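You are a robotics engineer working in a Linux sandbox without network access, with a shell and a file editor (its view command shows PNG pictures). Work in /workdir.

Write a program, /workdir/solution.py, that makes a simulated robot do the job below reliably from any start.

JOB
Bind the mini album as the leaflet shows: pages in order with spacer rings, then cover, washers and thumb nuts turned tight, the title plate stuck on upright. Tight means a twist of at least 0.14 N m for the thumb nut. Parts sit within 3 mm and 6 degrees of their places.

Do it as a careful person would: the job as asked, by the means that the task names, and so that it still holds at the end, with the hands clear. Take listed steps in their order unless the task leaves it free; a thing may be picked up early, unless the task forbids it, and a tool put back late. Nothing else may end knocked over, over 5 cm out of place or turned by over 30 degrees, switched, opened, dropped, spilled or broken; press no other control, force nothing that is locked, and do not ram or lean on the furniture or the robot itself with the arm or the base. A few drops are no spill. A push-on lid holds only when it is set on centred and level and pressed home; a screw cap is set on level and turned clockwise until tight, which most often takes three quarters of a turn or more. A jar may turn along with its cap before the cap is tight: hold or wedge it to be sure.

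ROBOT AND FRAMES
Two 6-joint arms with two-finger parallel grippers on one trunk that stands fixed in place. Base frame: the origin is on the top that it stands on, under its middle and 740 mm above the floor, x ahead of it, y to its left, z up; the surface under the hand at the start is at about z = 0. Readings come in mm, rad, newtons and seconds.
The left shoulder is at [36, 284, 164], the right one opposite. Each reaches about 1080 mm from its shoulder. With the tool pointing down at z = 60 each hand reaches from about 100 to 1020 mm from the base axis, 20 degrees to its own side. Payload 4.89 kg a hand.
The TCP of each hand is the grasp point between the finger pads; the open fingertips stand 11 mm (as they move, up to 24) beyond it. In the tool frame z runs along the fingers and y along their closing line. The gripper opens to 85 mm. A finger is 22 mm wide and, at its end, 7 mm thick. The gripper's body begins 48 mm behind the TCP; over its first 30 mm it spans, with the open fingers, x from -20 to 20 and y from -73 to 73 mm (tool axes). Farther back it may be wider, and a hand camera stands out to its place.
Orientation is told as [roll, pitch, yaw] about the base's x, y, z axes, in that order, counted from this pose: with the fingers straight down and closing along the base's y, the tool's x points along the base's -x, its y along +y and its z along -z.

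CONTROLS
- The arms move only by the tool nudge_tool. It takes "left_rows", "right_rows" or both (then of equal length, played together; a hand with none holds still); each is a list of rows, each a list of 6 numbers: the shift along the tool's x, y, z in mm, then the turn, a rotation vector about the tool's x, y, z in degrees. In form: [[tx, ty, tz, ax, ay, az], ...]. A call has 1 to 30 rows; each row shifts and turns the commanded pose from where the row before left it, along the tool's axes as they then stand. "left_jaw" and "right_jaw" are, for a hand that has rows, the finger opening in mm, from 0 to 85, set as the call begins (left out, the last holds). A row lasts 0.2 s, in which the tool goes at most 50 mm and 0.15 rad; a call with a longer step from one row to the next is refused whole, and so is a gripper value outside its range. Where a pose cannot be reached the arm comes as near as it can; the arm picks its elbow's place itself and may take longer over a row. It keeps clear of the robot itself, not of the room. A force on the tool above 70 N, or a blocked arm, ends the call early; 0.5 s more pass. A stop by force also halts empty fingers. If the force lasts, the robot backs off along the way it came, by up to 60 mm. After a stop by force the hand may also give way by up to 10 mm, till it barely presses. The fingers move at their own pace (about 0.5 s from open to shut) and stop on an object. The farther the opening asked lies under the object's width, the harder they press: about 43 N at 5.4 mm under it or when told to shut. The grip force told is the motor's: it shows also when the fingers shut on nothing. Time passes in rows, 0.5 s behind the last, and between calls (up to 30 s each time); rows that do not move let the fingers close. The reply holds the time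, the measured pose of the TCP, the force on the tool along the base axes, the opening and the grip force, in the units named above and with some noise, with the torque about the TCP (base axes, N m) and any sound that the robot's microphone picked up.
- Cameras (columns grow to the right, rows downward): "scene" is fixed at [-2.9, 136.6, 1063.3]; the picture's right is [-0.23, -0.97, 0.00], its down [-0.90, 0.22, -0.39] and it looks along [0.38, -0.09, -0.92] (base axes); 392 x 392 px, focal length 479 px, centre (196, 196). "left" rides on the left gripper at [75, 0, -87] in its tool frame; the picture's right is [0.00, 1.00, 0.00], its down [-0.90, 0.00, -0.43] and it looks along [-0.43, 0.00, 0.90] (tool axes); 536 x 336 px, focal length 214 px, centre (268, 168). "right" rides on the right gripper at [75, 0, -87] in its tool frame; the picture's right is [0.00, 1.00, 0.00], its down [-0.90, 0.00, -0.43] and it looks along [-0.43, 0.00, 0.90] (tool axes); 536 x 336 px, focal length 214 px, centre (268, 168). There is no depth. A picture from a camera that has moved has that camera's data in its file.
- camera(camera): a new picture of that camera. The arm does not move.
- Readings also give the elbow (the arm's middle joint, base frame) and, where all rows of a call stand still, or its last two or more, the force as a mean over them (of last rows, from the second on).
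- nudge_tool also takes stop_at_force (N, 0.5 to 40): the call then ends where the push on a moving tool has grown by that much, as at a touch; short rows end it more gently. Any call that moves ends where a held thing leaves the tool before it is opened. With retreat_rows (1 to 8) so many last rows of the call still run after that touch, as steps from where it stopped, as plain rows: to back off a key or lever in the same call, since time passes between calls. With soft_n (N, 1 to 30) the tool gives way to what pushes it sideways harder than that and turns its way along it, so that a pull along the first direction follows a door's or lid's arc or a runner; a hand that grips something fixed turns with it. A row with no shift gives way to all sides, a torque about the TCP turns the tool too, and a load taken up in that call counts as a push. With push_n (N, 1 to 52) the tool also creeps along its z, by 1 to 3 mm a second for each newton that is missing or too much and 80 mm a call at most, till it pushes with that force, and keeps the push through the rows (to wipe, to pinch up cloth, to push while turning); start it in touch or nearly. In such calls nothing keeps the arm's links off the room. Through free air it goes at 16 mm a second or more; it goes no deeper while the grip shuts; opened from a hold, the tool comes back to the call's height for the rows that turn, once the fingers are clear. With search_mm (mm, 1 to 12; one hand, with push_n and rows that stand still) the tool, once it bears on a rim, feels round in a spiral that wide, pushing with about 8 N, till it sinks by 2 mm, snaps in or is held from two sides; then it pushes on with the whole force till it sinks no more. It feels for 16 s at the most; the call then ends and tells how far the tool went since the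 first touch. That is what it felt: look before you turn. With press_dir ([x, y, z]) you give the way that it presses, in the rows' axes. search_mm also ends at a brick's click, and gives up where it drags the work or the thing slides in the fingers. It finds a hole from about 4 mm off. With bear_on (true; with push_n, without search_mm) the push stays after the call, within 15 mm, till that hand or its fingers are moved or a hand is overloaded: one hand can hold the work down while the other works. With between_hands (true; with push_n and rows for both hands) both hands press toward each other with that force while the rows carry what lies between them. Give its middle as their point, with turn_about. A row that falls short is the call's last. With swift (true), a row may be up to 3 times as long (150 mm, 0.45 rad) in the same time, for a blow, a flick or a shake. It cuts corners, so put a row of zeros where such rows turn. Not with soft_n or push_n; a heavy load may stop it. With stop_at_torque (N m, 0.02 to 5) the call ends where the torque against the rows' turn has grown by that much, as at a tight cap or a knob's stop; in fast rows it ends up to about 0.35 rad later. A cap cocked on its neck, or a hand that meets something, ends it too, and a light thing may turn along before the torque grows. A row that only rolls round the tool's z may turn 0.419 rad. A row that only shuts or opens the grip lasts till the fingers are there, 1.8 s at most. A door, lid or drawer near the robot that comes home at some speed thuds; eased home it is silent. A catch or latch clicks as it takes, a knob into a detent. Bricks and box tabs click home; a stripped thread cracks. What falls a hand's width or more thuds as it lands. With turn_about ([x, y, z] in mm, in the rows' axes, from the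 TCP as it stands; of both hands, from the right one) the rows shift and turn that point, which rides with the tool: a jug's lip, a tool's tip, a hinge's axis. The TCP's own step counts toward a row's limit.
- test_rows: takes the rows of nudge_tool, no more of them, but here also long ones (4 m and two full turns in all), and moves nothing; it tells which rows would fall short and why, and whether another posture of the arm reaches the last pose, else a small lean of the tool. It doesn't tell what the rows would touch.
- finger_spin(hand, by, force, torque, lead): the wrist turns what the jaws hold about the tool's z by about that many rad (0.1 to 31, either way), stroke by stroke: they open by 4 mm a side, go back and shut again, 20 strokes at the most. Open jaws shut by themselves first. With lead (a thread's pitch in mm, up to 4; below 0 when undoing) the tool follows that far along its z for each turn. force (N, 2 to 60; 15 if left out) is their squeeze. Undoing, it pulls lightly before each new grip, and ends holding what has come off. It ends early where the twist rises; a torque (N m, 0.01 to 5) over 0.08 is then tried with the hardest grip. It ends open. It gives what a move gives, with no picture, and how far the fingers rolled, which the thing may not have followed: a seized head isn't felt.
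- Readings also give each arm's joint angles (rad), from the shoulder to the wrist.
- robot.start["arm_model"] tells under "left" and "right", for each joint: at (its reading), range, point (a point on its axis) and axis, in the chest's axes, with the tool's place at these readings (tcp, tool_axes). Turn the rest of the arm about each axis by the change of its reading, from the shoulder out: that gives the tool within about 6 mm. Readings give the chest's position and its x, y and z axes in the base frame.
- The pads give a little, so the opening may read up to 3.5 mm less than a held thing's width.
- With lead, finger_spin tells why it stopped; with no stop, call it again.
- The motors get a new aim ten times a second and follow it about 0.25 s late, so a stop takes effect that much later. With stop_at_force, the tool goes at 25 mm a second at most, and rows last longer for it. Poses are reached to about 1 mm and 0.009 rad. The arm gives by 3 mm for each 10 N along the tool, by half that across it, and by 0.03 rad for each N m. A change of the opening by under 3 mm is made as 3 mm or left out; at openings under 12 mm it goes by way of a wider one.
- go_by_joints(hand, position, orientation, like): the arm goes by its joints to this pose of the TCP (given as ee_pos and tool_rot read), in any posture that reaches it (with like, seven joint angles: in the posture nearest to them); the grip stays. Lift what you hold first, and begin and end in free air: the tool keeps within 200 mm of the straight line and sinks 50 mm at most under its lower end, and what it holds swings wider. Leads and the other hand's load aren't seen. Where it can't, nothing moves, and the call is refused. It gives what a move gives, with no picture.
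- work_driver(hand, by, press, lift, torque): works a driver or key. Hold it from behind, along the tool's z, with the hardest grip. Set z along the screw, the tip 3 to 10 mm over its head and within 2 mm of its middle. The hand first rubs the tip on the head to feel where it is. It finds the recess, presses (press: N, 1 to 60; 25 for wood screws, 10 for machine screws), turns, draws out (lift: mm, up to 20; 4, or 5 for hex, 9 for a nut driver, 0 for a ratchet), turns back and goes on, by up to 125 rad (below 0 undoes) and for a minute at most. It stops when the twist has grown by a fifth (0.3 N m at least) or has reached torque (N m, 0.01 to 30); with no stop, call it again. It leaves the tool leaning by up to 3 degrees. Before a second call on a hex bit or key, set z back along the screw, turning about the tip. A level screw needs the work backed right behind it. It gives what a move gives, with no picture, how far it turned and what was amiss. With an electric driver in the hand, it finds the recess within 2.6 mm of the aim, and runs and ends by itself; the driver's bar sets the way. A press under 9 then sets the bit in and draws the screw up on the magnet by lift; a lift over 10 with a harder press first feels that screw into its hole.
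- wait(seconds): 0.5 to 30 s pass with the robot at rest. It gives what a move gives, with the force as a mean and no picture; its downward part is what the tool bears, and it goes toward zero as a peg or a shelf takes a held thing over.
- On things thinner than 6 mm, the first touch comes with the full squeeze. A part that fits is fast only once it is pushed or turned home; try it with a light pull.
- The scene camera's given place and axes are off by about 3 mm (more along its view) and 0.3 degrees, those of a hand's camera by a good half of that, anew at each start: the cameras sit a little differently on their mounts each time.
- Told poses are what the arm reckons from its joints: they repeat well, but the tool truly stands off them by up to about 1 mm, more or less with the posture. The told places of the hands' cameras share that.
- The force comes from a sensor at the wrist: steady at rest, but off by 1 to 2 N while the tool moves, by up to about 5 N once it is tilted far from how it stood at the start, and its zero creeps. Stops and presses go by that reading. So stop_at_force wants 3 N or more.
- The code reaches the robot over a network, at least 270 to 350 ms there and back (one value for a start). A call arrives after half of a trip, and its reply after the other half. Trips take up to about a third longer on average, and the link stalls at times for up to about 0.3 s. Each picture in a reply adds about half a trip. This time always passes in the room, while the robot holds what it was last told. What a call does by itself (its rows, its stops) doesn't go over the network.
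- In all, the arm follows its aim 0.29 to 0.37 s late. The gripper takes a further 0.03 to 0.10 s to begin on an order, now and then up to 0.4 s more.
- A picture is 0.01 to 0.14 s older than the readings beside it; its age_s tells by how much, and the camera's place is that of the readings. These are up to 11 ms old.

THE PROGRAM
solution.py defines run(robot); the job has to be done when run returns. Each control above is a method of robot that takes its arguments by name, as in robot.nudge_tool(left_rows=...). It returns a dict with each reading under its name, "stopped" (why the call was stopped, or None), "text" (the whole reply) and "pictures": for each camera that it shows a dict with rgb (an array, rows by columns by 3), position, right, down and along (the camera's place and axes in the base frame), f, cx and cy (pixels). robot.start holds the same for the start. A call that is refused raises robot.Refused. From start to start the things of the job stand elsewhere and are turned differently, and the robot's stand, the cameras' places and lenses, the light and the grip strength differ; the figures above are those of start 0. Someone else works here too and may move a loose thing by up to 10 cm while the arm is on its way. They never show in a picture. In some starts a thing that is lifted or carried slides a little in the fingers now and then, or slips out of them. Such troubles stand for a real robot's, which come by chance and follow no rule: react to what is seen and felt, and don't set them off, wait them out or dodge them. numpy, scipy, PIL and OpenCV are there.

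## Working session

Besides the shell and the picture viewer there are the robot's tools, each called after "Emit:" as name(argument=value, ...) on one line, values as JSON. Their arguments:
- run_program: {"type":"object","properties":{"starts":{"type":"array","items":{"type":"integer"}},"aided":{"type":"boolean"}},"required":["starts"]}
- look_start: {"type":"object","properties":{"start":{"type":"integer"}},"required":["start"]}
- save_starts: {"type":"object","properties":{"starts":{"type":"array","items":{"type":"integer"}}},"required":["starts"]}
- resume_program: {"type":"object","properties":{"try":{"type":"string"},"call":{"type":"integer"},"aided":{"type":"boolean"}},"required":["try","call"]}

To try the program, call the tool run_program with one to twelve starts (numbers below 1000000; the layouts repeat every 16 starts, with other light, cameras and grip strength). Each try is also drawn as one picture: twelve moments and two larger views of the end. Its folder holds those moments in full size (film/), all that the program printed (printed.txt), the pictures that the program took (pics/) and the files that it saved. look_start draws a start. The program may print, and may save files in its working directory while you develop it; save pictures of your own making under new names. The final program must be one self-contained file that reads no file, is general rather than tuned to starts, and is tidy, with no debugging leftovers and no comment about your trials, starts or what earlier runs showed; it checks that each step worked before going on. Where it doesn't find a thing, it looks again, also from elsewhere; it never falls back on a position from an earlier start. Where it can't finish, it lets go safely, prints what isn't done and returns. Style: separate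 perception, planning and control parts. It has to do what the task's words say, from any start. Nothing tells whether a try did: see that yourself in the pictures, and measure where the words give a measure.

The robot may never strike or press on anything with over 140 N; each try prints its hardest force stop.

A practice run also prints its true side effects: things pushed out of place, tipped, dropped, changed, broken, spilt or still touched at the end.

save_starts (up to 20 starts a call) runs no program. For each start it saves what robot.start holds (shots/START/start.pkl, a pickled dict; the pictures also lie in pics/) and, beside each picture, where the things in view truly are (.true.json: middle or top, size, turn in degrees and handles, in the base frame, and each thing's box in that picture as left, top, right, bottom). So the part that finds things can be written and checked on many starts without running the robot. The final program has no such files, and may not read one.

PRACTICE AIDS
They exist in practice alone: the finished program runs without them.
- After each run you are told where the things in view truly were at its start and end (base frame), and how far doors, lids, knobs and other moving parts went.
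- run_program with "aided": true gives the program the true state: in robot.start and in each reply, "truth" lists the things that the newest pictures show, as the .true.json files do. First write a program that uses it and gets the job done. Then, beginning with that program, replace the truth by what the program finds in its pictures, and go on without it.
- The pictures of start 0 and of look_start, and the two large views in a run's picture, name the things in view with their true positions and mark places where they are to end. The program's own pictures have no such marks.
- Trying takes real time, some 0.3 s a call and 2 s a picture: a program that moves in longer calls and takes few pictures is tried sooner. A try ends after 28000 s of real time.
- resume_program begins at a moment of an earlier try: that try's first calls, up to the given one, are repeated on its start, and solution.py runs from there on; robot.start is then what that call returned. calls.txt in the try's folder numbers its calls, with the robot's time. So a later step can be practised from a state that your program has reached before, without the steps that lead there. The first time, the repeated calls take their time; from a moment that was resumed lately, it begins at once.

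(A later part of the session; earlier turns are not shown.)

```bash
cd /workdir && wc -l src/*.py && cat src/a_head.py src/b_kit.py
```

```text
  125 src/a_head.py
  140 src/b_kit.py
  419 src/c_perception.py
  241 src/d_planning.py
  208 src/e_control.py
  331 src/f_job.py
 1464 total
"""Bind the mini album: pages and spacer rings, cover, washers, thumb nuts, title plate.

Lengths are in mm and angles in degrees unless a name says otherwise.  A part's frame has its
origin in the middle of its underside, z up and x toward the bound edge.
"""
import functools
import itertools
import math
import operator
from dataclasses import dataclass, field

import cv2
import numpy as np
from scipy.optimize import least_squares
from scipy.spatial.transform import Rotation

first = operator.itemgetter(0)


# ======================================================================================
# Geometry
# ======================================================================================

class Pose:
    """A rigid placement: position p and rotation matrix R."""

    def __init__(self, p=(0, 0, 0), R=None):
        self.p = np.array(p, float)
        self.R = np.eye(3) if R is None else R

    def __matmul__(self, other):
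        return Pose(self.p + self.R @ other.p, self.R @ other.R)

    def __add__(self, shift):
        return Pose(self.p + shift, self.R)

    def __call__(self, points):
        return np.asarray(points, float) @ self.R.T + self.p

    def inv(self):
        return Pose(-self.R.T @ self.p, self.R.T)

    def at_height(self, z):
        return Pose((self.p[0], self.p[1], z), self.R)

    @property
    def yaw(self):
        """Heading of the y axis, which is the closing line for a tool."""
        return math.degrees(math.atan2(-self.R[0, 1], self.R[1, 1]))

    @property
    def tilt(self):
        return math.degrees(math.acos(min(1.0, abs(self.R[2, 2]))))


def turn(axis, degrees):
    return Rotation.from_euler(axis, degrees, degrees=True).as_matrix()


def spin(vector):
    return Rotation.from_rotvec(vector).as_matrix()


def spin_vector(R):
    return Rotation.from_matrix(R).as_rotvec()


def flat(p, yaw=0.0):
    """Pose of a thing that lies level."""
    return Pose(p, turn("z", yaw))


def wrap(degrees, period=360.0):
    return (degrees + period / 2) % period - period / 2


def apart(a, b):
    """Distance between two points as seen from above."""
    return math.hypot(a[0] - b[0], a[1] - b[1])


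# ======================================================================================
# The arm and the hand
# ======================================================================================

FINGERS_DOWN = np.diag([-1.0, 1.0, -1.0])
CAMERA_ON_TOOL = Pose((75, 0, -87), turn("y", -25.5) @ turn("z", 90))
PALM_ROW = 296                                  # the palm fills the picture below this row
CLEAR_GAZE = np.array([-0.14, 0.0, 0.99])       # middle of the view that the fingers leave free
ARM_BASE = np.array([60.0, 420.0, 164.0])       # of the left arm; the right one is its mirror image
UPPER_ARM, FOREARM, HAND_LENGTH = 425.0, 392.0, 242.0


def tool(p, yaw=0.0, lean=0.0, roll=0.0):
    """Tool pose with the fingers down; a positive lean swings the tips away from the camera."""
    return Pose(p, turn("z", yaw) @ turn("y", -lean) @ turn("x", roll) @ FINGERS_DOWN)


def arm_joints(side, pose):
    """Middles of both halves of an arm's elbow and of its three wrist joints for a tool pose."""
    mirror = np.array([1, 1 if side == "left" else -1, 1])
    hand = pose((0, 0, -HAND_LENGTH)) * mirror - ARM_BASE
    heading = math.atan2(hand[1], hand[0]) + math.asin(min(1.0, 134 / math.hypot(*hand[:2])))
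    outward, aside, up = turn("z", math.degrees(heading)).T
    link = np.cross(pose.R[:, 2] * mirror, aside)
    knuckle = hand - 100 * link / np.linalg.norm(link)
    wrist = knuckle + 127 * aside
    span = math.hypot(wrist @ outward, wrist @ up)
    bend = math.acos(np.clip((UPPER_ARM ** 2 + span ** 2 - FOREARM ** 2) / (2 * UPPER_ARM * span), -1, 1))
    rise = math.atan2(wrist @ up, wrist @ outward) + bend
    elbow = UPPER_ARM * (math.cos(rise) * outward + math.sin(rise) * up)
    return (np.array([elbow - 138 * aside, elbow, wrist, knuckle, hand]) + ARM_BASE) * mirror


def tip_length(jaw):
    """How far the fingertips stand beyond the TCP at an opening."""
    return float(np.interp(jaw, [0, 16, 24, 40, 57, 70, 85], [24.1, 24.5, 24.1, 22.6, 19.8, 16.3, 11]))


def finger_sections(jaw):
    """Cross sections of one finger from tip to palm: (z, half width in x, inner y, outer y)."""
    tip, face = tip_length(jaw), jaw / 2
    return [(tip, 11, face, face + 7.5), (tip - 16, 11, face, face + 8), (tip - 20, 11, face, face + 15),
            (tip - 38, 12, face, face + 25), (tip - 48, 19, face * 0.9, face + 33),
            (-80, 20, 8, max(face + 33, 68))]


# ======================================================================================
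# The kit: shapes of the parts, and the order that the leaflet shows
# ======================================================================================

BRIGHT, DARK, EITHER = 1, -1, 0     # how the inside of an edge compares with its outside
EDGE = np.dtype([("point", float, 3), ("normal", float, 3), ("tangent", float, 3),
                 ("contrast", float), ("wall", float), ("group", "U8")])


def level_edges(group, points, normals, z, contrast, wall=0):
    """Samples of level edges, with outward normals and the height of the wall below them."""
    return np.array([((x, y, z), (nx, ny, 0), (-ny, nx, 0), contrast, wall, group)
                     for (x, y), (nx, ny) in zip(points, normals)], EDGE)


def circle(group, radius, z, contrast, count, middle=(0, 0)):
    angles = (np.arange(count) + 0.5) * 2 * np.pi / count
    normals = np.column_stack([np.cos(angles), np.sin(angles)])
    return level_edges(group, np.add(middle, radius * normals), normals, z, contrast)


def rectangle(group, x0, x1, half_y, z, contrast, wall=0, corner=4, pitch=2.0, near_side=True):
    xs = np.linspace(x0 + corner, x1 - corner, int((x1 - x0) / pitch))
    ys = np.linspace(corner - half_y, half_y - corner, int(half_y / pitch))
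    samples = [((x, s * half_y), (0, s)) for x in xs for s in (-1, 1)] + [((x1, y), (1, 0)) for y in ys]
    if near_side:
        samples += [((x0, y), (-1, 0)) for y in ys]
    return level_edges(group, *zip(*samples), z, contrast, wall)


@dataclass(eq=False)
class Kind:
    """A kind of part: how it looks, how it is taken and where it sits in the album."""
    name: str
    size: tuple                 # extent along x, along y, height
    edges: list
    colour: str = ""
    count: int = 1
    is_round: bool = False
    waviness: float = 0.0       # how far its edges may seem to stray from the samples
    grip_x: float = 0.0         # where the fingers take it, and how wide it is there
    grip_width: float = 0.0
    grip_tips: float = 0.0      # height of the fingertips over its underside
    squeezes: tuple = (20,)     # how far under its width the jaw is set, stage by stage till it holds firmly
    seat_x: float = 0.0         # its origin's distance ahead of the posts when it is bound
    rise: float = 0.0           # how much it adds to the stack

    def edges_seen_from(self, eye):
        """Edge samples for an eye given in the part's frame."""
        edges = np.concatenate(self.edges)
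        edges["point"][:, 2] -= edges["wall"] * (((eye - edges["point"]) * edges["normal"]).sum(1) > 0)
        return edges


class Cylinder(Kind):
    """A ring or a nut, which may lie on either face, lean, or stand on its rim."""

    def edges_seen_from(self, eye):
        edges, height = np.concatenate(self.edges), self.size[2]
        toward = eye - (0, 0, height / 2)
        toward /= np.linalg.norm(toward)
        rim = edges[edges["group"] == "rim"]
        if abs(toward[2]) < 0.3:
            edges = rim[abs(rim["normal"] @ toward) > 0.5]
        if abs(toward[2]) < 0.8:
            foot = rim[rim["normal"] @ toward > 0.3]
            foot["point"][:, 2] = 0
            side = np.cross((0, 0, 1), toward)
            side /= np.linalg.norm(side)
            flanks = np.array([(s * side * self.size[0] / 2 + (0, 0, z * height), s * side, (0, 0, 1), EITHER, 0, "rim")
                               for s in (-1, 1) for z in (0.2, 0.4, 0.6, 0.8)], EDGE)
            edges = np.concatenate([edges, foot[::2], flanks])
        if toward[2] < 0:
            edges["point"][:, 2] = height - edges["point"][:, 2]
        return edges


POST_Y = 42.0
HOLE_RADIUS = 2.65


def page(colour):
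    edges = [rectangle("photo", -17.0, 5.0, 41.6, 11, BRIGHT, corner=2),
             rectangle("outline", -22, 27.1, 60, 3, EITHER, wall=3, pitch=2.5, near_side=False),
             *(circle("hole", HOLE_RADIUS, 3, DARK, 12, (19, y)) for y in (-POST_Y, POST_Y))]
    return Kind(colour + " page", (56, 120, 11), edges, colour,
                grip_x=-6.0, grip_width=24, grip_tips=4.8, seat_x=-19.0, rise=2.9)


def disc(shape, name, width, height, rim, **more):
    edges = [circle("rim", rim, height, EITHER, 32), circle("hole", HOLE_RADIUS, height, DARK, 12)]
    return shape(name, (width, width, height), edges, is_round=True, grip_width=width, rise=height, **more)


PAGES = [page(colour) for colour in ("orange", "green", "yellow", "purple")]
RING = disc(Cylinder, "spacer ring", 16, 8, 8.05, count=8, grip_tips=2.0)
NUT = disc(Cylinder, "thumb nut", 20, 12, 10.25, count=2, grip_tips=3.0)
WASHER = disc(Kind, "washer", 24, 3, 11.8, count=2, grip_tips=-2.0, colour="orange", waviness=0.7)
FRAME_X = -8.5
COVER = Kind("cover", (57, 124, 3.5),
             [rectangle("outline", -28.5, 28.5, 62, 3.5, DARK, wall=3.5, pitch=2.5),
              *(rectangle("frame", FRAME_X - 10.2 - d, FRAME_X + 10.2 + d, 26.1 + d, 3.5, contrast)
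                for d, contrast in ((0.8, BRIGHT), (-0.8, DARK)))],
             "dark", waviness=0.4, grip_width=57, grip_tips=-3, squeezes=(4, 7, 10), seat_x=-19.5, rise=3.5)
PLATE = Kind("title plate", (22, 54, 6), [rectangle("label", -9.6, 9.6, 25.5, 6, BRIGHT, pitch=1.5)],
             "cream", waviness=0.3, grip_width=22, grip_tips=1.5, squeezes=(0.8,), seat_x=COVER.seat_x + FRAME_X, rise=6)
BACK = Kind("back cover", (57, 124, 3.7), [rectangle("outline", -28.5, 28.5, 62, 3.7, DARK, wall=2, pitch=1.5)],
            "dark", seat_x=-19.5, rise=3.7)
BOARD = Kind("board", (330, 660, 8), [rectangle("outline", -165, 165, 330, 8, DARK, wall=6, corner=15, pitch=8)])
LOOSE_KINDS = PAGES + [COVER, PLATE, WASHER, NUT, RING]

BACK_ON_BOARD = Pose((15.5, 0, 8))
PEDESTAL = 8.0                      # height of the blocks that the flat parts are laid out on
LEAFLET_FOOT, LEAFLET_HALF_WIDTH = 165.0, 210.0     # in the board's frame
LEAFLET_RUN, LEAFLET_HEIGHT = 138.0, 265.0
WALL_X, WALL_Y = 375.0, -645.0      # the pinboard on the back wall, and the side wall
SHAFT_TOP, STUD_TOP = 63.0, 72.0    # heights over the table of a post's shoulder and of its threaded end
THREAD_START = 67.2                 # height at which a nut that is set on comes to rest in the thread


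@dataclass(eq=False)
class Step:
    """A part, and its seat in the album's frame, whose origin is on the table midway between the posts."""
    kind: Kind
    seat: Pose

    def __str__(self):
        side = {1: " on the left post", -1: " on the right post", 0: ""}[int(np.sign(self.seat.p[1]))]
        return f"{self.kind.name}{side} at {self.seat.p[2]:.0f} mm"


def leaflet_steps():
    """The back cover, which is there already, and all that goes on it, in the leaflet's order."""
    steps, level = [], BOARD.size[2]
    for kind in (BACK, *(layer for sheet in PAGES for layer in (sheet, RING)), COVER, WASHER, NUT):
        steps += [Step(kind, Pose((kind.seat_x, y, level))) for y in ((POST_Y, -POST_Y) if kind.is_round else (0,))]
        level += kind.rise
    return steps + [Step(PLATE, Pose((PLATE.seat_x, 0, level - NUT.rise - WASHER.rise)))]
```

```bash
cd /workdir && cat src/c_perception.py
```

```text
# ======================================================================================
# Perception: views and the camera's mount
# ======================================================================================

COLOURS = {"wood": (0.25, 0.40), "orange": (0.72, 0.94), "green": (-0.14, 0.85), "yellow": (0.21, 0.99),
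           "purple": (0.44, -0.52), "dark": (0.18, 0.04), "cream": (0.11, 0.25)}     # log(R/G), log(G/B)


@dataclass
class Calibration:
    """How a hand camera's told pose relates to the arm's readings and to where it truly sits."""
    shift: np.ndarray = field(default_factory=lambda: np.zeros(3))
    mount: Pose = field(default_factory=Pose)
    done: bool = False


class View:
    """One picture of a hand camera, with the geometry to measure in it."""

    def __init__(self, picture, tcp, jaw, calibration):
        self.rgb = np.ascontiguousarray(picture["rgb"], np.uint8)
        self.tone = self.rgb.astype(np.float32)
        self.f = picture["f"]
        self.centre = np.array([picture["cx"], picture["cy"]]) - 0.5
        self.told = Pose(picture["position"], np.column_stack([picture[k] for k in ("right", "down", "along")]))
        self.tcp, self.jaw, self.calibration = np.array(tcp, float), jaw, calibration

    @property
    def camera(self):
        return self.told @ self.calibration.mount + self.calibration.shift

    @property
    def tool(self):
        return self.told @ CAMERA_ON_TOOL.inv() + self.calibration.shift

    def project(self, points):
        local = self.camera.inv()(points)
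        return self.centre + self.f * local[..., :2] / np.maximum(local[..., 2:], 1e-3)

    def rays(self, pixels):
        """Unit directions through pixels, in the camera's own axes."""
        rays = np.column_stack([(pixels - self.centre) / self.f, np.ones(len(pixels))])
        return rays / np.linalg.norm(rays, axis=1, keepdims=True)

    def free(self):
        """Mask of the pixels that the hand itself doesn't cover."""
        mask = np.full(self.rgb.shape[:2], 255, np.uint8)
        for side in (-1, 1):
            rims = [[(x, side * y, z) for x in (-half, half) for y in (inner, outer)]
                    for z, half, inner, outer in finger_sections(self.jaw)]
            for a, b in zip(rims, rims[1:]):
                corners = np.clip(self.project(self.tool(a + b)), -4000, 4000)
                cv2.fillConvexPoly(mask, cv2.convexHull(np.int32(corners.round())), 0)
        mask[PALM_ROW:] = 0
        return cv2.erode(mask, np.ones((3, 3), np.uint8), borderValue=0)

    def shows(self, point):
        column, row = self.project(point).round().astype(int)
        return 0 <= row < self.free.shape[0] and 0 <= column < self.free.shape[1] and self.free[row, column] > 0

    def on_plane(self, pixels, z):
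        """Where the rays through pixels meet a level plane."""
        camera = self.camera
        rays = self.rays(np.asarray(pixels, float)) @ camera.R.T
        return camera.p + rays * ((z - camera.p[2]) / np.minimum(rays[:, 2], -1e-3))[:, None]

    def colours(self):
        """Number of the nearest entry of COLOURS for each pixel."""
        red, green, blue = np.moveaxis(np.log(cv2.GaussianBlur(self.tone, None, 0.8) + 12), 2, 0)
        gaps = np.array([(red - green - a) ** 2 + (green - blue - b) ** 2 for a, b in COLOURS.values()])
        is_dim = green < np.median(green[self.free > 0]) - 0.1
        gaps[list(COLOURS).index("dark")] += ~is_dim
        gaps[list(COLOURS).index("cream")] += is_dim
        return gaps.argmin(0)

    def sample(self, image, pixels, how=cv2.INTER_LINEAR):
        return cv2.remap(image, np.float32(pixels), None, how)


def match_views(views):
    """Feature matches between all pairs of views, as (view numbers, rays) for either end."""
    sift = cv2.SIFT_create(contrastThreshold=0.015, enable_precise_upscale=True)
    found = []
    for view in views:
        grey = cv2.cvtColor(view.rgb, cv2.COLOR_RGB2GRAY)
        grey = np.uint8(np.clip(grey * (120.0 / max(np.median(grey), 20)), 0, 255))
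        keys, looks = sift.detectAndCompute(grey, cv2.erode(view.free, np.ones((11, 11), np.uint8)))
        found.append((view.rays(np.array([k.pt for k in keys]).reshape(-1, 2)), looks))
    matches = []
    for i, j in itertools.combinations(range(len(views)), 2):
        (rays_i, looks_i), (rays_j, looks_j) = found[i], found[j]
        if min(len(rays_i), len(rays_j)) > 5:
            matches += [(i, j, *rays_i[a.queryIdx], *rays_j[a.trainIdx])
                        for a, b in cv2.BFMatcher().knnMatch(looks_i, looks_j, k=2) if a.distance < 0.7 * b.distance]
    matches = np.array(matches).reshape(-1, 8)
    return (matches[:, 0].astype(int), matches[:, 2:5]), (matches[:, 1].astype(int), matches[:, 5:8])


def crossing(o1, d1, o2, d2):
    """For pairs of rays: their gap, the sine of their angle, and how far along each they pass one another."""
    normal = np.cross(d1, d2)
    sine = np.linalg.norm(normal, axis=1) + 1e-9
    range1, range2 = [(np.cross(o2 - o1, d) * normal).sum(1) / sine ** 2 for d in (d2, d1)]
    return ((o2 - o1) * normal).sum(1) / sine, sine, range1, range2


def calibrate(views):
    """Find the camera's mount that makes matched rays meet; tells whether that worked."""
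    ends = match_views(views)
    places, axes = np.array([v.told.p for v in views]), np.array([v.told.R for v in views])

    def misses(x, keep):
        (o1, d1), (o2, d2) = [(places[n[keep]] + axes[n[keep]] @ x[:3],
                               np.einsum("nij,nj->ni", axes[n[keep]], rays[keep] @ spin(x[3:]).T)) for n, rays in ends]
        gap, sine, range1, range2 = crossing(o1, d1, o2, d2)
        pixels = gap / (np.hypot(range1, range2) + 1) * views[0].f
        return pixels, sine, np.minimum(range1, range2), o1[:, 2] + d1[:, 2] * range1

    x = np.zeros(6)
    for limit in (5.0, 1.0):
        pixels, sine, distance, height = misses(x, slice(None))
        keep = (abs(pixels) < limit) & (sine > 0.15) & (distance > 80) & (height > -15) & (height < 280)
        if keep.sum() < 150:
            return False
        x = least_squares(lambda y: np.r_[misses(y, keep)[0], y[:3] / 12, y[3:] / 0.02], x,
                          loss="cauchy", f_scale=limit / 5, x_scale=[1, 1, 1, 0.004, 0.004, 0.004]).x
    calibration = views[0].calibration
    calibration.shift = calibration.shift + np.mean([v.tcp - v.tool.p for v in views], axis=0)
    calibration.mount, calibration.done = Pose(x[:3], spin(x[3:])), True
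    return True


# ======================================================================================
# Perception: fitting a part's edges to pictures
# ======================================================================================

FAINT_EDGE = 0.025      # relative change per pixel below which an edge counts as grain


@dataclass(eq=False)
class Sighting:
    """A part's measured pose, and the share of each edge group that the pictures bear out."""
    kind: Kind
    pose: Pose
    shares: dict = field(default_factory=dict)
    seen: float = 0.0           # how much of the part lay in view, summed over the pictures

    @property
    def middle(self):
        return self.pose((0, 0, self.kind.size[2] / 2))

    @property
    def is_level(self):
        return self.pose.tilt < 10

    @property
    def score(self):
        return float(np.mean(list(self.shares.values()))) if self.shares else 0.0


def measure_edges(view, kind, pose, span, skip):
    """Search across each of a part's edge samples for the picture's edge.

    Returns for the samples in view: their groups, the offsets (px), the edge strengths and how
    each offset changes with a small shift and turn of the part in its own axes.
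    """
    placed = view.camera.inv() @ pose
    edges = kind.edges_seen_from(placed.inv().p)
    local = placed(edges["point"])
    depth = np.maximum(local[:, 2:], 1.0)
    pixels = view.centre + view.f * local[:, :2] / depth
    slopes = view.f / depth[:, None] * (placed.R.T[None, :, :2] - placed.R[2][None, :, None] * (local / depth)[:, None, :2])
    along = np.einsum("ni,nij->nj", edges["tangent"], slopes)
    along /= np.linalg.norm(along, axis=1, keepdims=True) + 1e-9
    across = along[:, ::-1] * [1, -1]
    across *= np.sign(np.einsum("ni,nij,nj->n", edges["normal"], slopes, across))[:, None]

    steps = np.arange(-math.ceil(2 * span) - 2, math.ceil(2 * span) + 3) / 2
    line = pixels[:, None] + steps[:, None] * across[:, None]
    free = view.sample(view.free, line, cv2.INTER_NEAREST) > 0
    inside = free[:, abs(steps) <= 1.5].all(1) & (edges["group"] != skip)
    left, middle, right = (view.sample(view.tone, line + s * along[:, None], cv2.INTER_CUBIC) for s in (-0.8, 0, 0.8))
    profile = (left + middle + right) / 3
    fall = profile[:, :-2] - profile[:, 2:]
    change, sideways = np.linalg.norm(fall, axis=2), np.linalg.norm(left - right, axis=2)[:, 1:-1] / 1.6
    strength = change / (np.linalg.norm(profile.mean(1), axis=1)[:, None] + 30)
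    strength *= (edges["contrast"][:, None] * fall.sum(2) >= 0) & free[:, 1:-1]

    before, here, after = strength[:, :-2], strength[:, 1:-1], strength[:, 2:]
    merit = here * (here >= before) * (here > after) / (1 + (steps[2:-2] / span) ** 2)
    pick = np.arange(len(edges)), merit.argmax(1)
    bend = np.maximum(2 * here[pick] - before[pick] - after[pick], 1e-6)
    offsets = steps[2:-2][pick[1]] + np.clip((after[pick] - before[pick]) / bend, -1, 1) / 4
    is_edge = (merit[pick] > 0) & (sideways < 0.7 * change)[:, 1:-1][pick]
    pull = np.einsum("nij,nj->ni", slopes, across)
    jacobian = np.hstack([pull, np.cross(edges["point"], pull)])
    return edges["group"][inside], offsets[inside], (here[pick] * is_edge)[inside], jacobian[inside]


def fit(kind, guess, views, slack, spans=(4, 3, 2, 2), skip=""):
    """Refine a part's pose; slack says how far it may be off along and about its own axes."""
    stiffness = 1 / np.maximum(np.r_[slack[:3], np.radians(slack[3:])], 1e-5) ** 2
    pose = guess
    if not views:
        return Sighting(kind, guess)
    for span in (*spans, 2.5):
        groups, offsets, strengths, jacobian = map(
            np.concatenate, zip(*[measure_edges(view, kind, pose, span, skip) for view in views]))
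        if len(groups) < 8:
            return Sighting(kind, guess)
        moved = guess.inv() @ pose
        moved = np.r_[moved.p, spin_vector(moved.R)]
        trust = np.clip(strengths / (3 * FAINT_EDGE), 0, 1) ** 2
        step = np.zeros(6)
        for scale in (span, span / 2, span / 3, span / 4):
            weights = trust / (1 + ((offsets - jacobian @ step) / scale) ** 2) ** 2
            step = np.linalg.solve((jacobian.T * weights) @ jacobian + np.diag(stiffness),
                                   (jacobian.T * weights) @ offsets - stiffness * moved)
        pose = pose @ Pose(step[:3], spin(step[3:]))
    tolerance = 0.8 + kind.waviness * np.linalg.norm(jacobian[:, :3], axis=1)
    agrees = (abs(offsets - jacobian @ step) < tolerance) & (strengths > FAINT_EDGE)
    shares = {str(g): float(agrees[groups == g].mean()) for g in set(groups) if (groups == g).sum() >= 6}
    return Sighting(kind, pose, shares, len(groups) / sum(map(len, kind.edges)))


# ======================================================================================
# Perception: finding things
# ======================================================================================

def colour_blobs(view, kind, top):
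    """Places and headings of patches that have a kind's colour and about its size at a height."""
    mask = np.uint8(is_coloured(view, kind.colour))
    if kind is PLATE:
        mask = cv2.morphologyEx(mask, cv2.MORPH_CLOSE, np.ones((3, 3), np.uint8))
    for contour in cv2.findContours(mask, cv2.RETR_LIST, cv2.CHAIN_APPROX_SIMPLE)[0]:
        if cv2.contourArea(cv2.convexHull(contour)) < 30:
            continue
        (x, y), (a, b), angle = cv2.minAreaRect(np.float32(view.on_plane(contour[:, 0], top)[:, :2]))
        if 0.65 < min(a, b) / kind.size[0] < 1.3 and 0.75 < max(a, b) / kind.size[1] < 1.2:
            yield np.array([x, y, top]), 0.0 if kind.is_round else wrap(angle + (90 if a > b else 0), 180)


def plan_view(view, image, middle, half, z, how=cv2.INTER_LINEAR):
    """An image of a view, redrawn as a level square seen from above: x by columns, y by rows, 1 mm each."""
    camera = view.camera.inv()
    lens = np.array([[view.f, 0, view.centre[0]], [0, view.f, view.centre[1]], [0, 0, 1]])
    warp = lens @ np.column_stack([camera.R[:, 0], camera.R[:, 1], camera((middle[0] - half, middle[1] - half, z))])
    return cv2.warpPerspective(image, warp, (2 * half, 2 * half), flags=how | cv2.WARP_INVERSE_MAP)


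def peaks(response, floor, view, middle, half, z):
    """Places of a plan's local maxima that the view doesn't see at too flat an angle."""
    rows, columns = np.nonzero((response > floor) & (response == cv2.dilate(response, np.ones((11, 11), np.uint8))))
    points = np.column_stack([middle[0] - half + columns, middle[1] - half + rows, np.full(len(rows), z)])
    return points[np.linalg.norm((points - view.camera.p)[:, :2], axis=1) < 1.6 * (view.camera.p[2] - z)]


def is_coloured(view, *names):
    return np.float32(np.isin(view.colours, [list(COLOURS).index(name) for name in names]) & (view.free > 0))


def dark_holes(view, middle, half, z):
    """Places where a small dark spot lies in a wood or brass coloured face."""
    light = np.log(np.maximum(plan_view(view, view.tone[..., :2].mean(2), middle, half, z, cv2.INTER_CUBIC), 0) + 12)
    light = cv2.GaussianBlur(light, None, 0.9)
    face = plan_view(view, is_coloured(view, "wood", "yellow", "cream"), middle, half, z)
    around = [np.roll(light, (round(5.2 * math.sin(a)), round(5.2 * math.cos(a))), (0, 1))
              for a in np.arange(8) * np.pi / 4]
    return peaks((np.min(around, axis=0) - light) * (cv2.blur(face, (13, 13)) > 0.7), 0.09, view, middle, half, z)


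def best_views(views, point, count=5):
    """The views that show a point from nearest by."""
    return sorted((v for v in views if v.shows(point)), key=lambda v: np.linalg.norm(v.camera.p - point))[:count]


def find_board(views):
    """The board's pose, found from the back cover that is fixed on it; None if it isn't seen."""
    guesses = [flat(p - (0, 0, BACK.size[2]), yaw) @ BACK_ON_BOARD.inv()
               for view in views for p, yaw in colour_blobs(view, BACK, BOARD.size[2] + BACK.size[2])]
    fits = [fit(BOARD, guess, views, (10, 10, 0, 0, 0, 3), spans=(9, 6, 4, 2)) for guess in guesses]
    best = max(fits, key=lambda s: s.score * min(s.seen, 0.4), default=None)
    return best.pose if best and best.score > 0.6 and best.seen > 0.25 else None


def refine_board(board, views):
    """The board's heading from its long edges, and its place from the crisper outline of the back cover."""
    board = fit(BOARD, board, views, (10, 10, 0, 0, 0, 3)).pose
    back = fit(BACK, board @ BACK_ON_BOARD, best_views(views, board.p, 8), (3, 3, 0, 0, 0, 0))
    return back.pose @ BACK_ON_BOARD.inv()


def surface_height(board, point):
    """Height of the board or of the table under a point."""
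    x, y, _ = board.inv()(point)
    return board.p[2] + BOARD.size[2] * (abs(x) < BOARD.size[0] / 2 and abs(y) < BOARD.size[1] / 2)


def behind_leaflet(board, view, point):
    """Whether the leaflet, with its drawings of the parts, is what a view shows at a point."""
    eye, far = board.inv()([view.camera.p, point])
    ahead = [(p[0] - LEAFLET_FOOT) * LEAFLET_HEIGHT - p[2] * LEAFLET_RUN for p in (eye, far)]
    if ahead[0] >= 0 or ahead[1] <= 0:
        return False
    return abs((eye + (far - eye) * ahead[0] / (ahead[0] - ahead[1]))[1]) < LEAFLET_HALF_WIDTH + 3


def is_upright(plate, views):
    """Whether the title reads upright in the plate's frame: its tall letters leave the top band lighter."""
    grid = np.stack(np.meshgrid(np.arange(-7, 7.1, 0.5), np.arange(-21, 21.1, 0.5), [PLATE.size[2]], indexing="ij"), -1)
    light = sum(view.sample(view.tone, view.project(plate(grid[:, :, 0]))).mean((1, 2)) for view in views)
    return light[17:22].mean() > light[7:12].mean()


def fit_flat_part(kind, yaw, place, floor, views):
    """Best fit of a part that lies on the floor or on a pedestal, either way round."""
    yaws = [yaw] if kind.is_round or kind is PLATE else [yaw, yaw + 180]
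    slack = (6, 6, 4, 0, 0, 0 if kind.is_round else 8)
    best = max((fit(kind, flat((*place[:2], floor + lift), a), views, slack, spans=(6, 4, 3, 2))
                for lift in (PEDESTAL, 0) for a in yaws), key=lambda s: s.score)
    if kind is PLATE and not is_upright(best.pose, views):
        best.pose = best.pose @ flat((0, 0, 0), 180)
    return best


def fit_lying_disc(place, floor, views):
    """Best fit of a ring or a nut that lies on its face with its hole at a place."""
    return max((fit(kind, flat((*place[:2], floor)), views, (3, 3, 3, 0, 0, 0)) for kind in (RING, NUT)),
               key=lambda s: s.score)


def fit_tilted_disc(place, floor, views):
    """Best fit of a ring or a nut that leans on something or stands on its rim, with its hole at a place."""
    axes = [(45, heading) for heading in range(0, 360, 60)] + [(90, heading) for heading in range(0, 360, 40)]
    fits = [fit(kind, flat(place, heading) @ Pose(R=turn("y", tilt)) @ Pose((0, 0, -kind.size[2])),
                views, (5, 5, 5, 25, 25, 0), spans=(4, 3)) for kind in (RING, NUT) for tilt, heading in axes]
    fits = [fit(s.kind, s.pose, views, (3, 3, 3, 15, 15, 0)) for s in sorted(fits, key=lambda s: -s.score)[:4]]
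    return max(fits, key=lambda s: s.score * (1 < s.middle[2] - floor < s.kind.size[0]))


def fit_again(part, views, spans=(4, 3, 2, 2)):
    """A part's pose measured anew near where it was seen."""
    lean = 15 * (not part.is_level)
    return fit(part.kind, part.pose, views, (4, 4, 1 + lean / 5, lean, lean, 4 * (not part.kind.is_round)), spans)


def fit_in_hand(kind, hold, view):
    """Where a held part sits in the tool's frame, given about where it should."""
    part = fit(kind, view.tool @ hold, [view], (2, 2, 0, 0, 0, 0 if kind.is_round else 0.5), spans=(5, 3, 2, 2))
    part.pose = view.tool.inv() @ part.pose
    return part


def covers(sighting, point, margin=0.0):
    """Whether a point lies over a part's footprint."""
    x, y, _ = sighting.pose.inv()((*point[:2], sighting.pose.p[2]))
    size = sighting.kind.size
    if sighting.kind.is_round:
        return math.hypot(x, y) < size[0] / 2 + margin
    return abs(x) < size[0] / 2 + margin and abs(y) < size[1] / 2 + margin


def is_sure(sighting, least=0.6):
    return sighting.score > least and sighting.seen > 0.6 and min(sighting.shares.values()) > least - 0.2


def clusters(points, reach=5.0):
    """Middles and sizes of the groups that points form, the largest first."""
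    groups = []
    for near in sorted(np.linalg.norm(points[:, None] - points, axis=2) < reach, key=lambda row: -row.sum()):
        middle = points[near].mean(0)
        if all(np.linalg.norm(middle - other) > reach for other, _ in groups):
            groups.append((middle, near.sum()))
    return groups


def find_parts(views, board, kinds, middle, half, known=(), tilted=False):
    """Loose parts of some kinds in a square around a point, apart from the known things."""
    found = []
    top = board.p[2] + BOARD.size[2]

    def witnesses(point):
        return best_views([v for v in views if not behind_leaflet(board, v, point)], point)

    def is_new(point):
        return max(abs(point[:2] - middle[:2])) < half and not any(covers(s, point, 2) for s in [*known, *found])

    def accept(sightings, least):
        for sighting in sorted(sightings, key=lambda s: -s.score):
            if is_sure(sighting, least) and is_new(sighting.middle):
                found.append(sighting)

    def fits(fit_part, places):
        return [fit_part(p, surface_height(board, p), witnesses(p)) for p in places if is_new(p) and witnesses(p)]

    for kind, view in itertools.product([k for k in LOOSE_KINDS if k in kinds and k.colour], views):
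        for place, yaw in colour_blobs(view, kind, top + PEDESTAL / 2 + kind.rise):
            if not behind_leaflet(board, view, place):
                accept(fits(functools.partial(fit_flat_part, kind, yaw), [place]), 0.55)
    if RING not in kinds and NUT not in kinds:
        return found

    holes = [(view.camera.p, spot) for view in views for spot in dark_holes(view, middle, half + 20, top + 5)
             if is_new(spot) and not behind_leaflet(board, view, spot - (0, 0, top + 5))]
    eyes, spots = np.reshape(holes, (-1, 2, 3)).transpose(1, 0, 2)
    rays = (spots - eyes) / np.linalg.norm(spots - eyes, axis=1, keepdims=True)
    heights = np.array([surface_height(board, spot) + 9 for spot in spots])
    groups = clusters(eyes + rays * ((heights - eyes[:, 2]) / rays[:, 2])[:, None])[:80]
    accept(fits(fit_lying_disc, [place for place, votes in groups if len(witnesses(place)) <= 3 * votes]), 0.6)
    if tilted:
        i, j = np.nonzero(np.triu(np.linalg.norm(spots[:, None] - spots, axis=2) < 25, 1))
        gap, sine, along, _ = crossing(eyes[i], rays[i], eyes[j], rays[j])
        groups = clusters((eyes[i] + rays[i] * along[:, None])[(abs(gap) < 2) & (sine > 0.15)])
        accept(fits(fit_tilted_disc, [p for p, _ in groups if 4 < p[2] - surface_height(board, p) < 18]), 0.6)
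    return found
```

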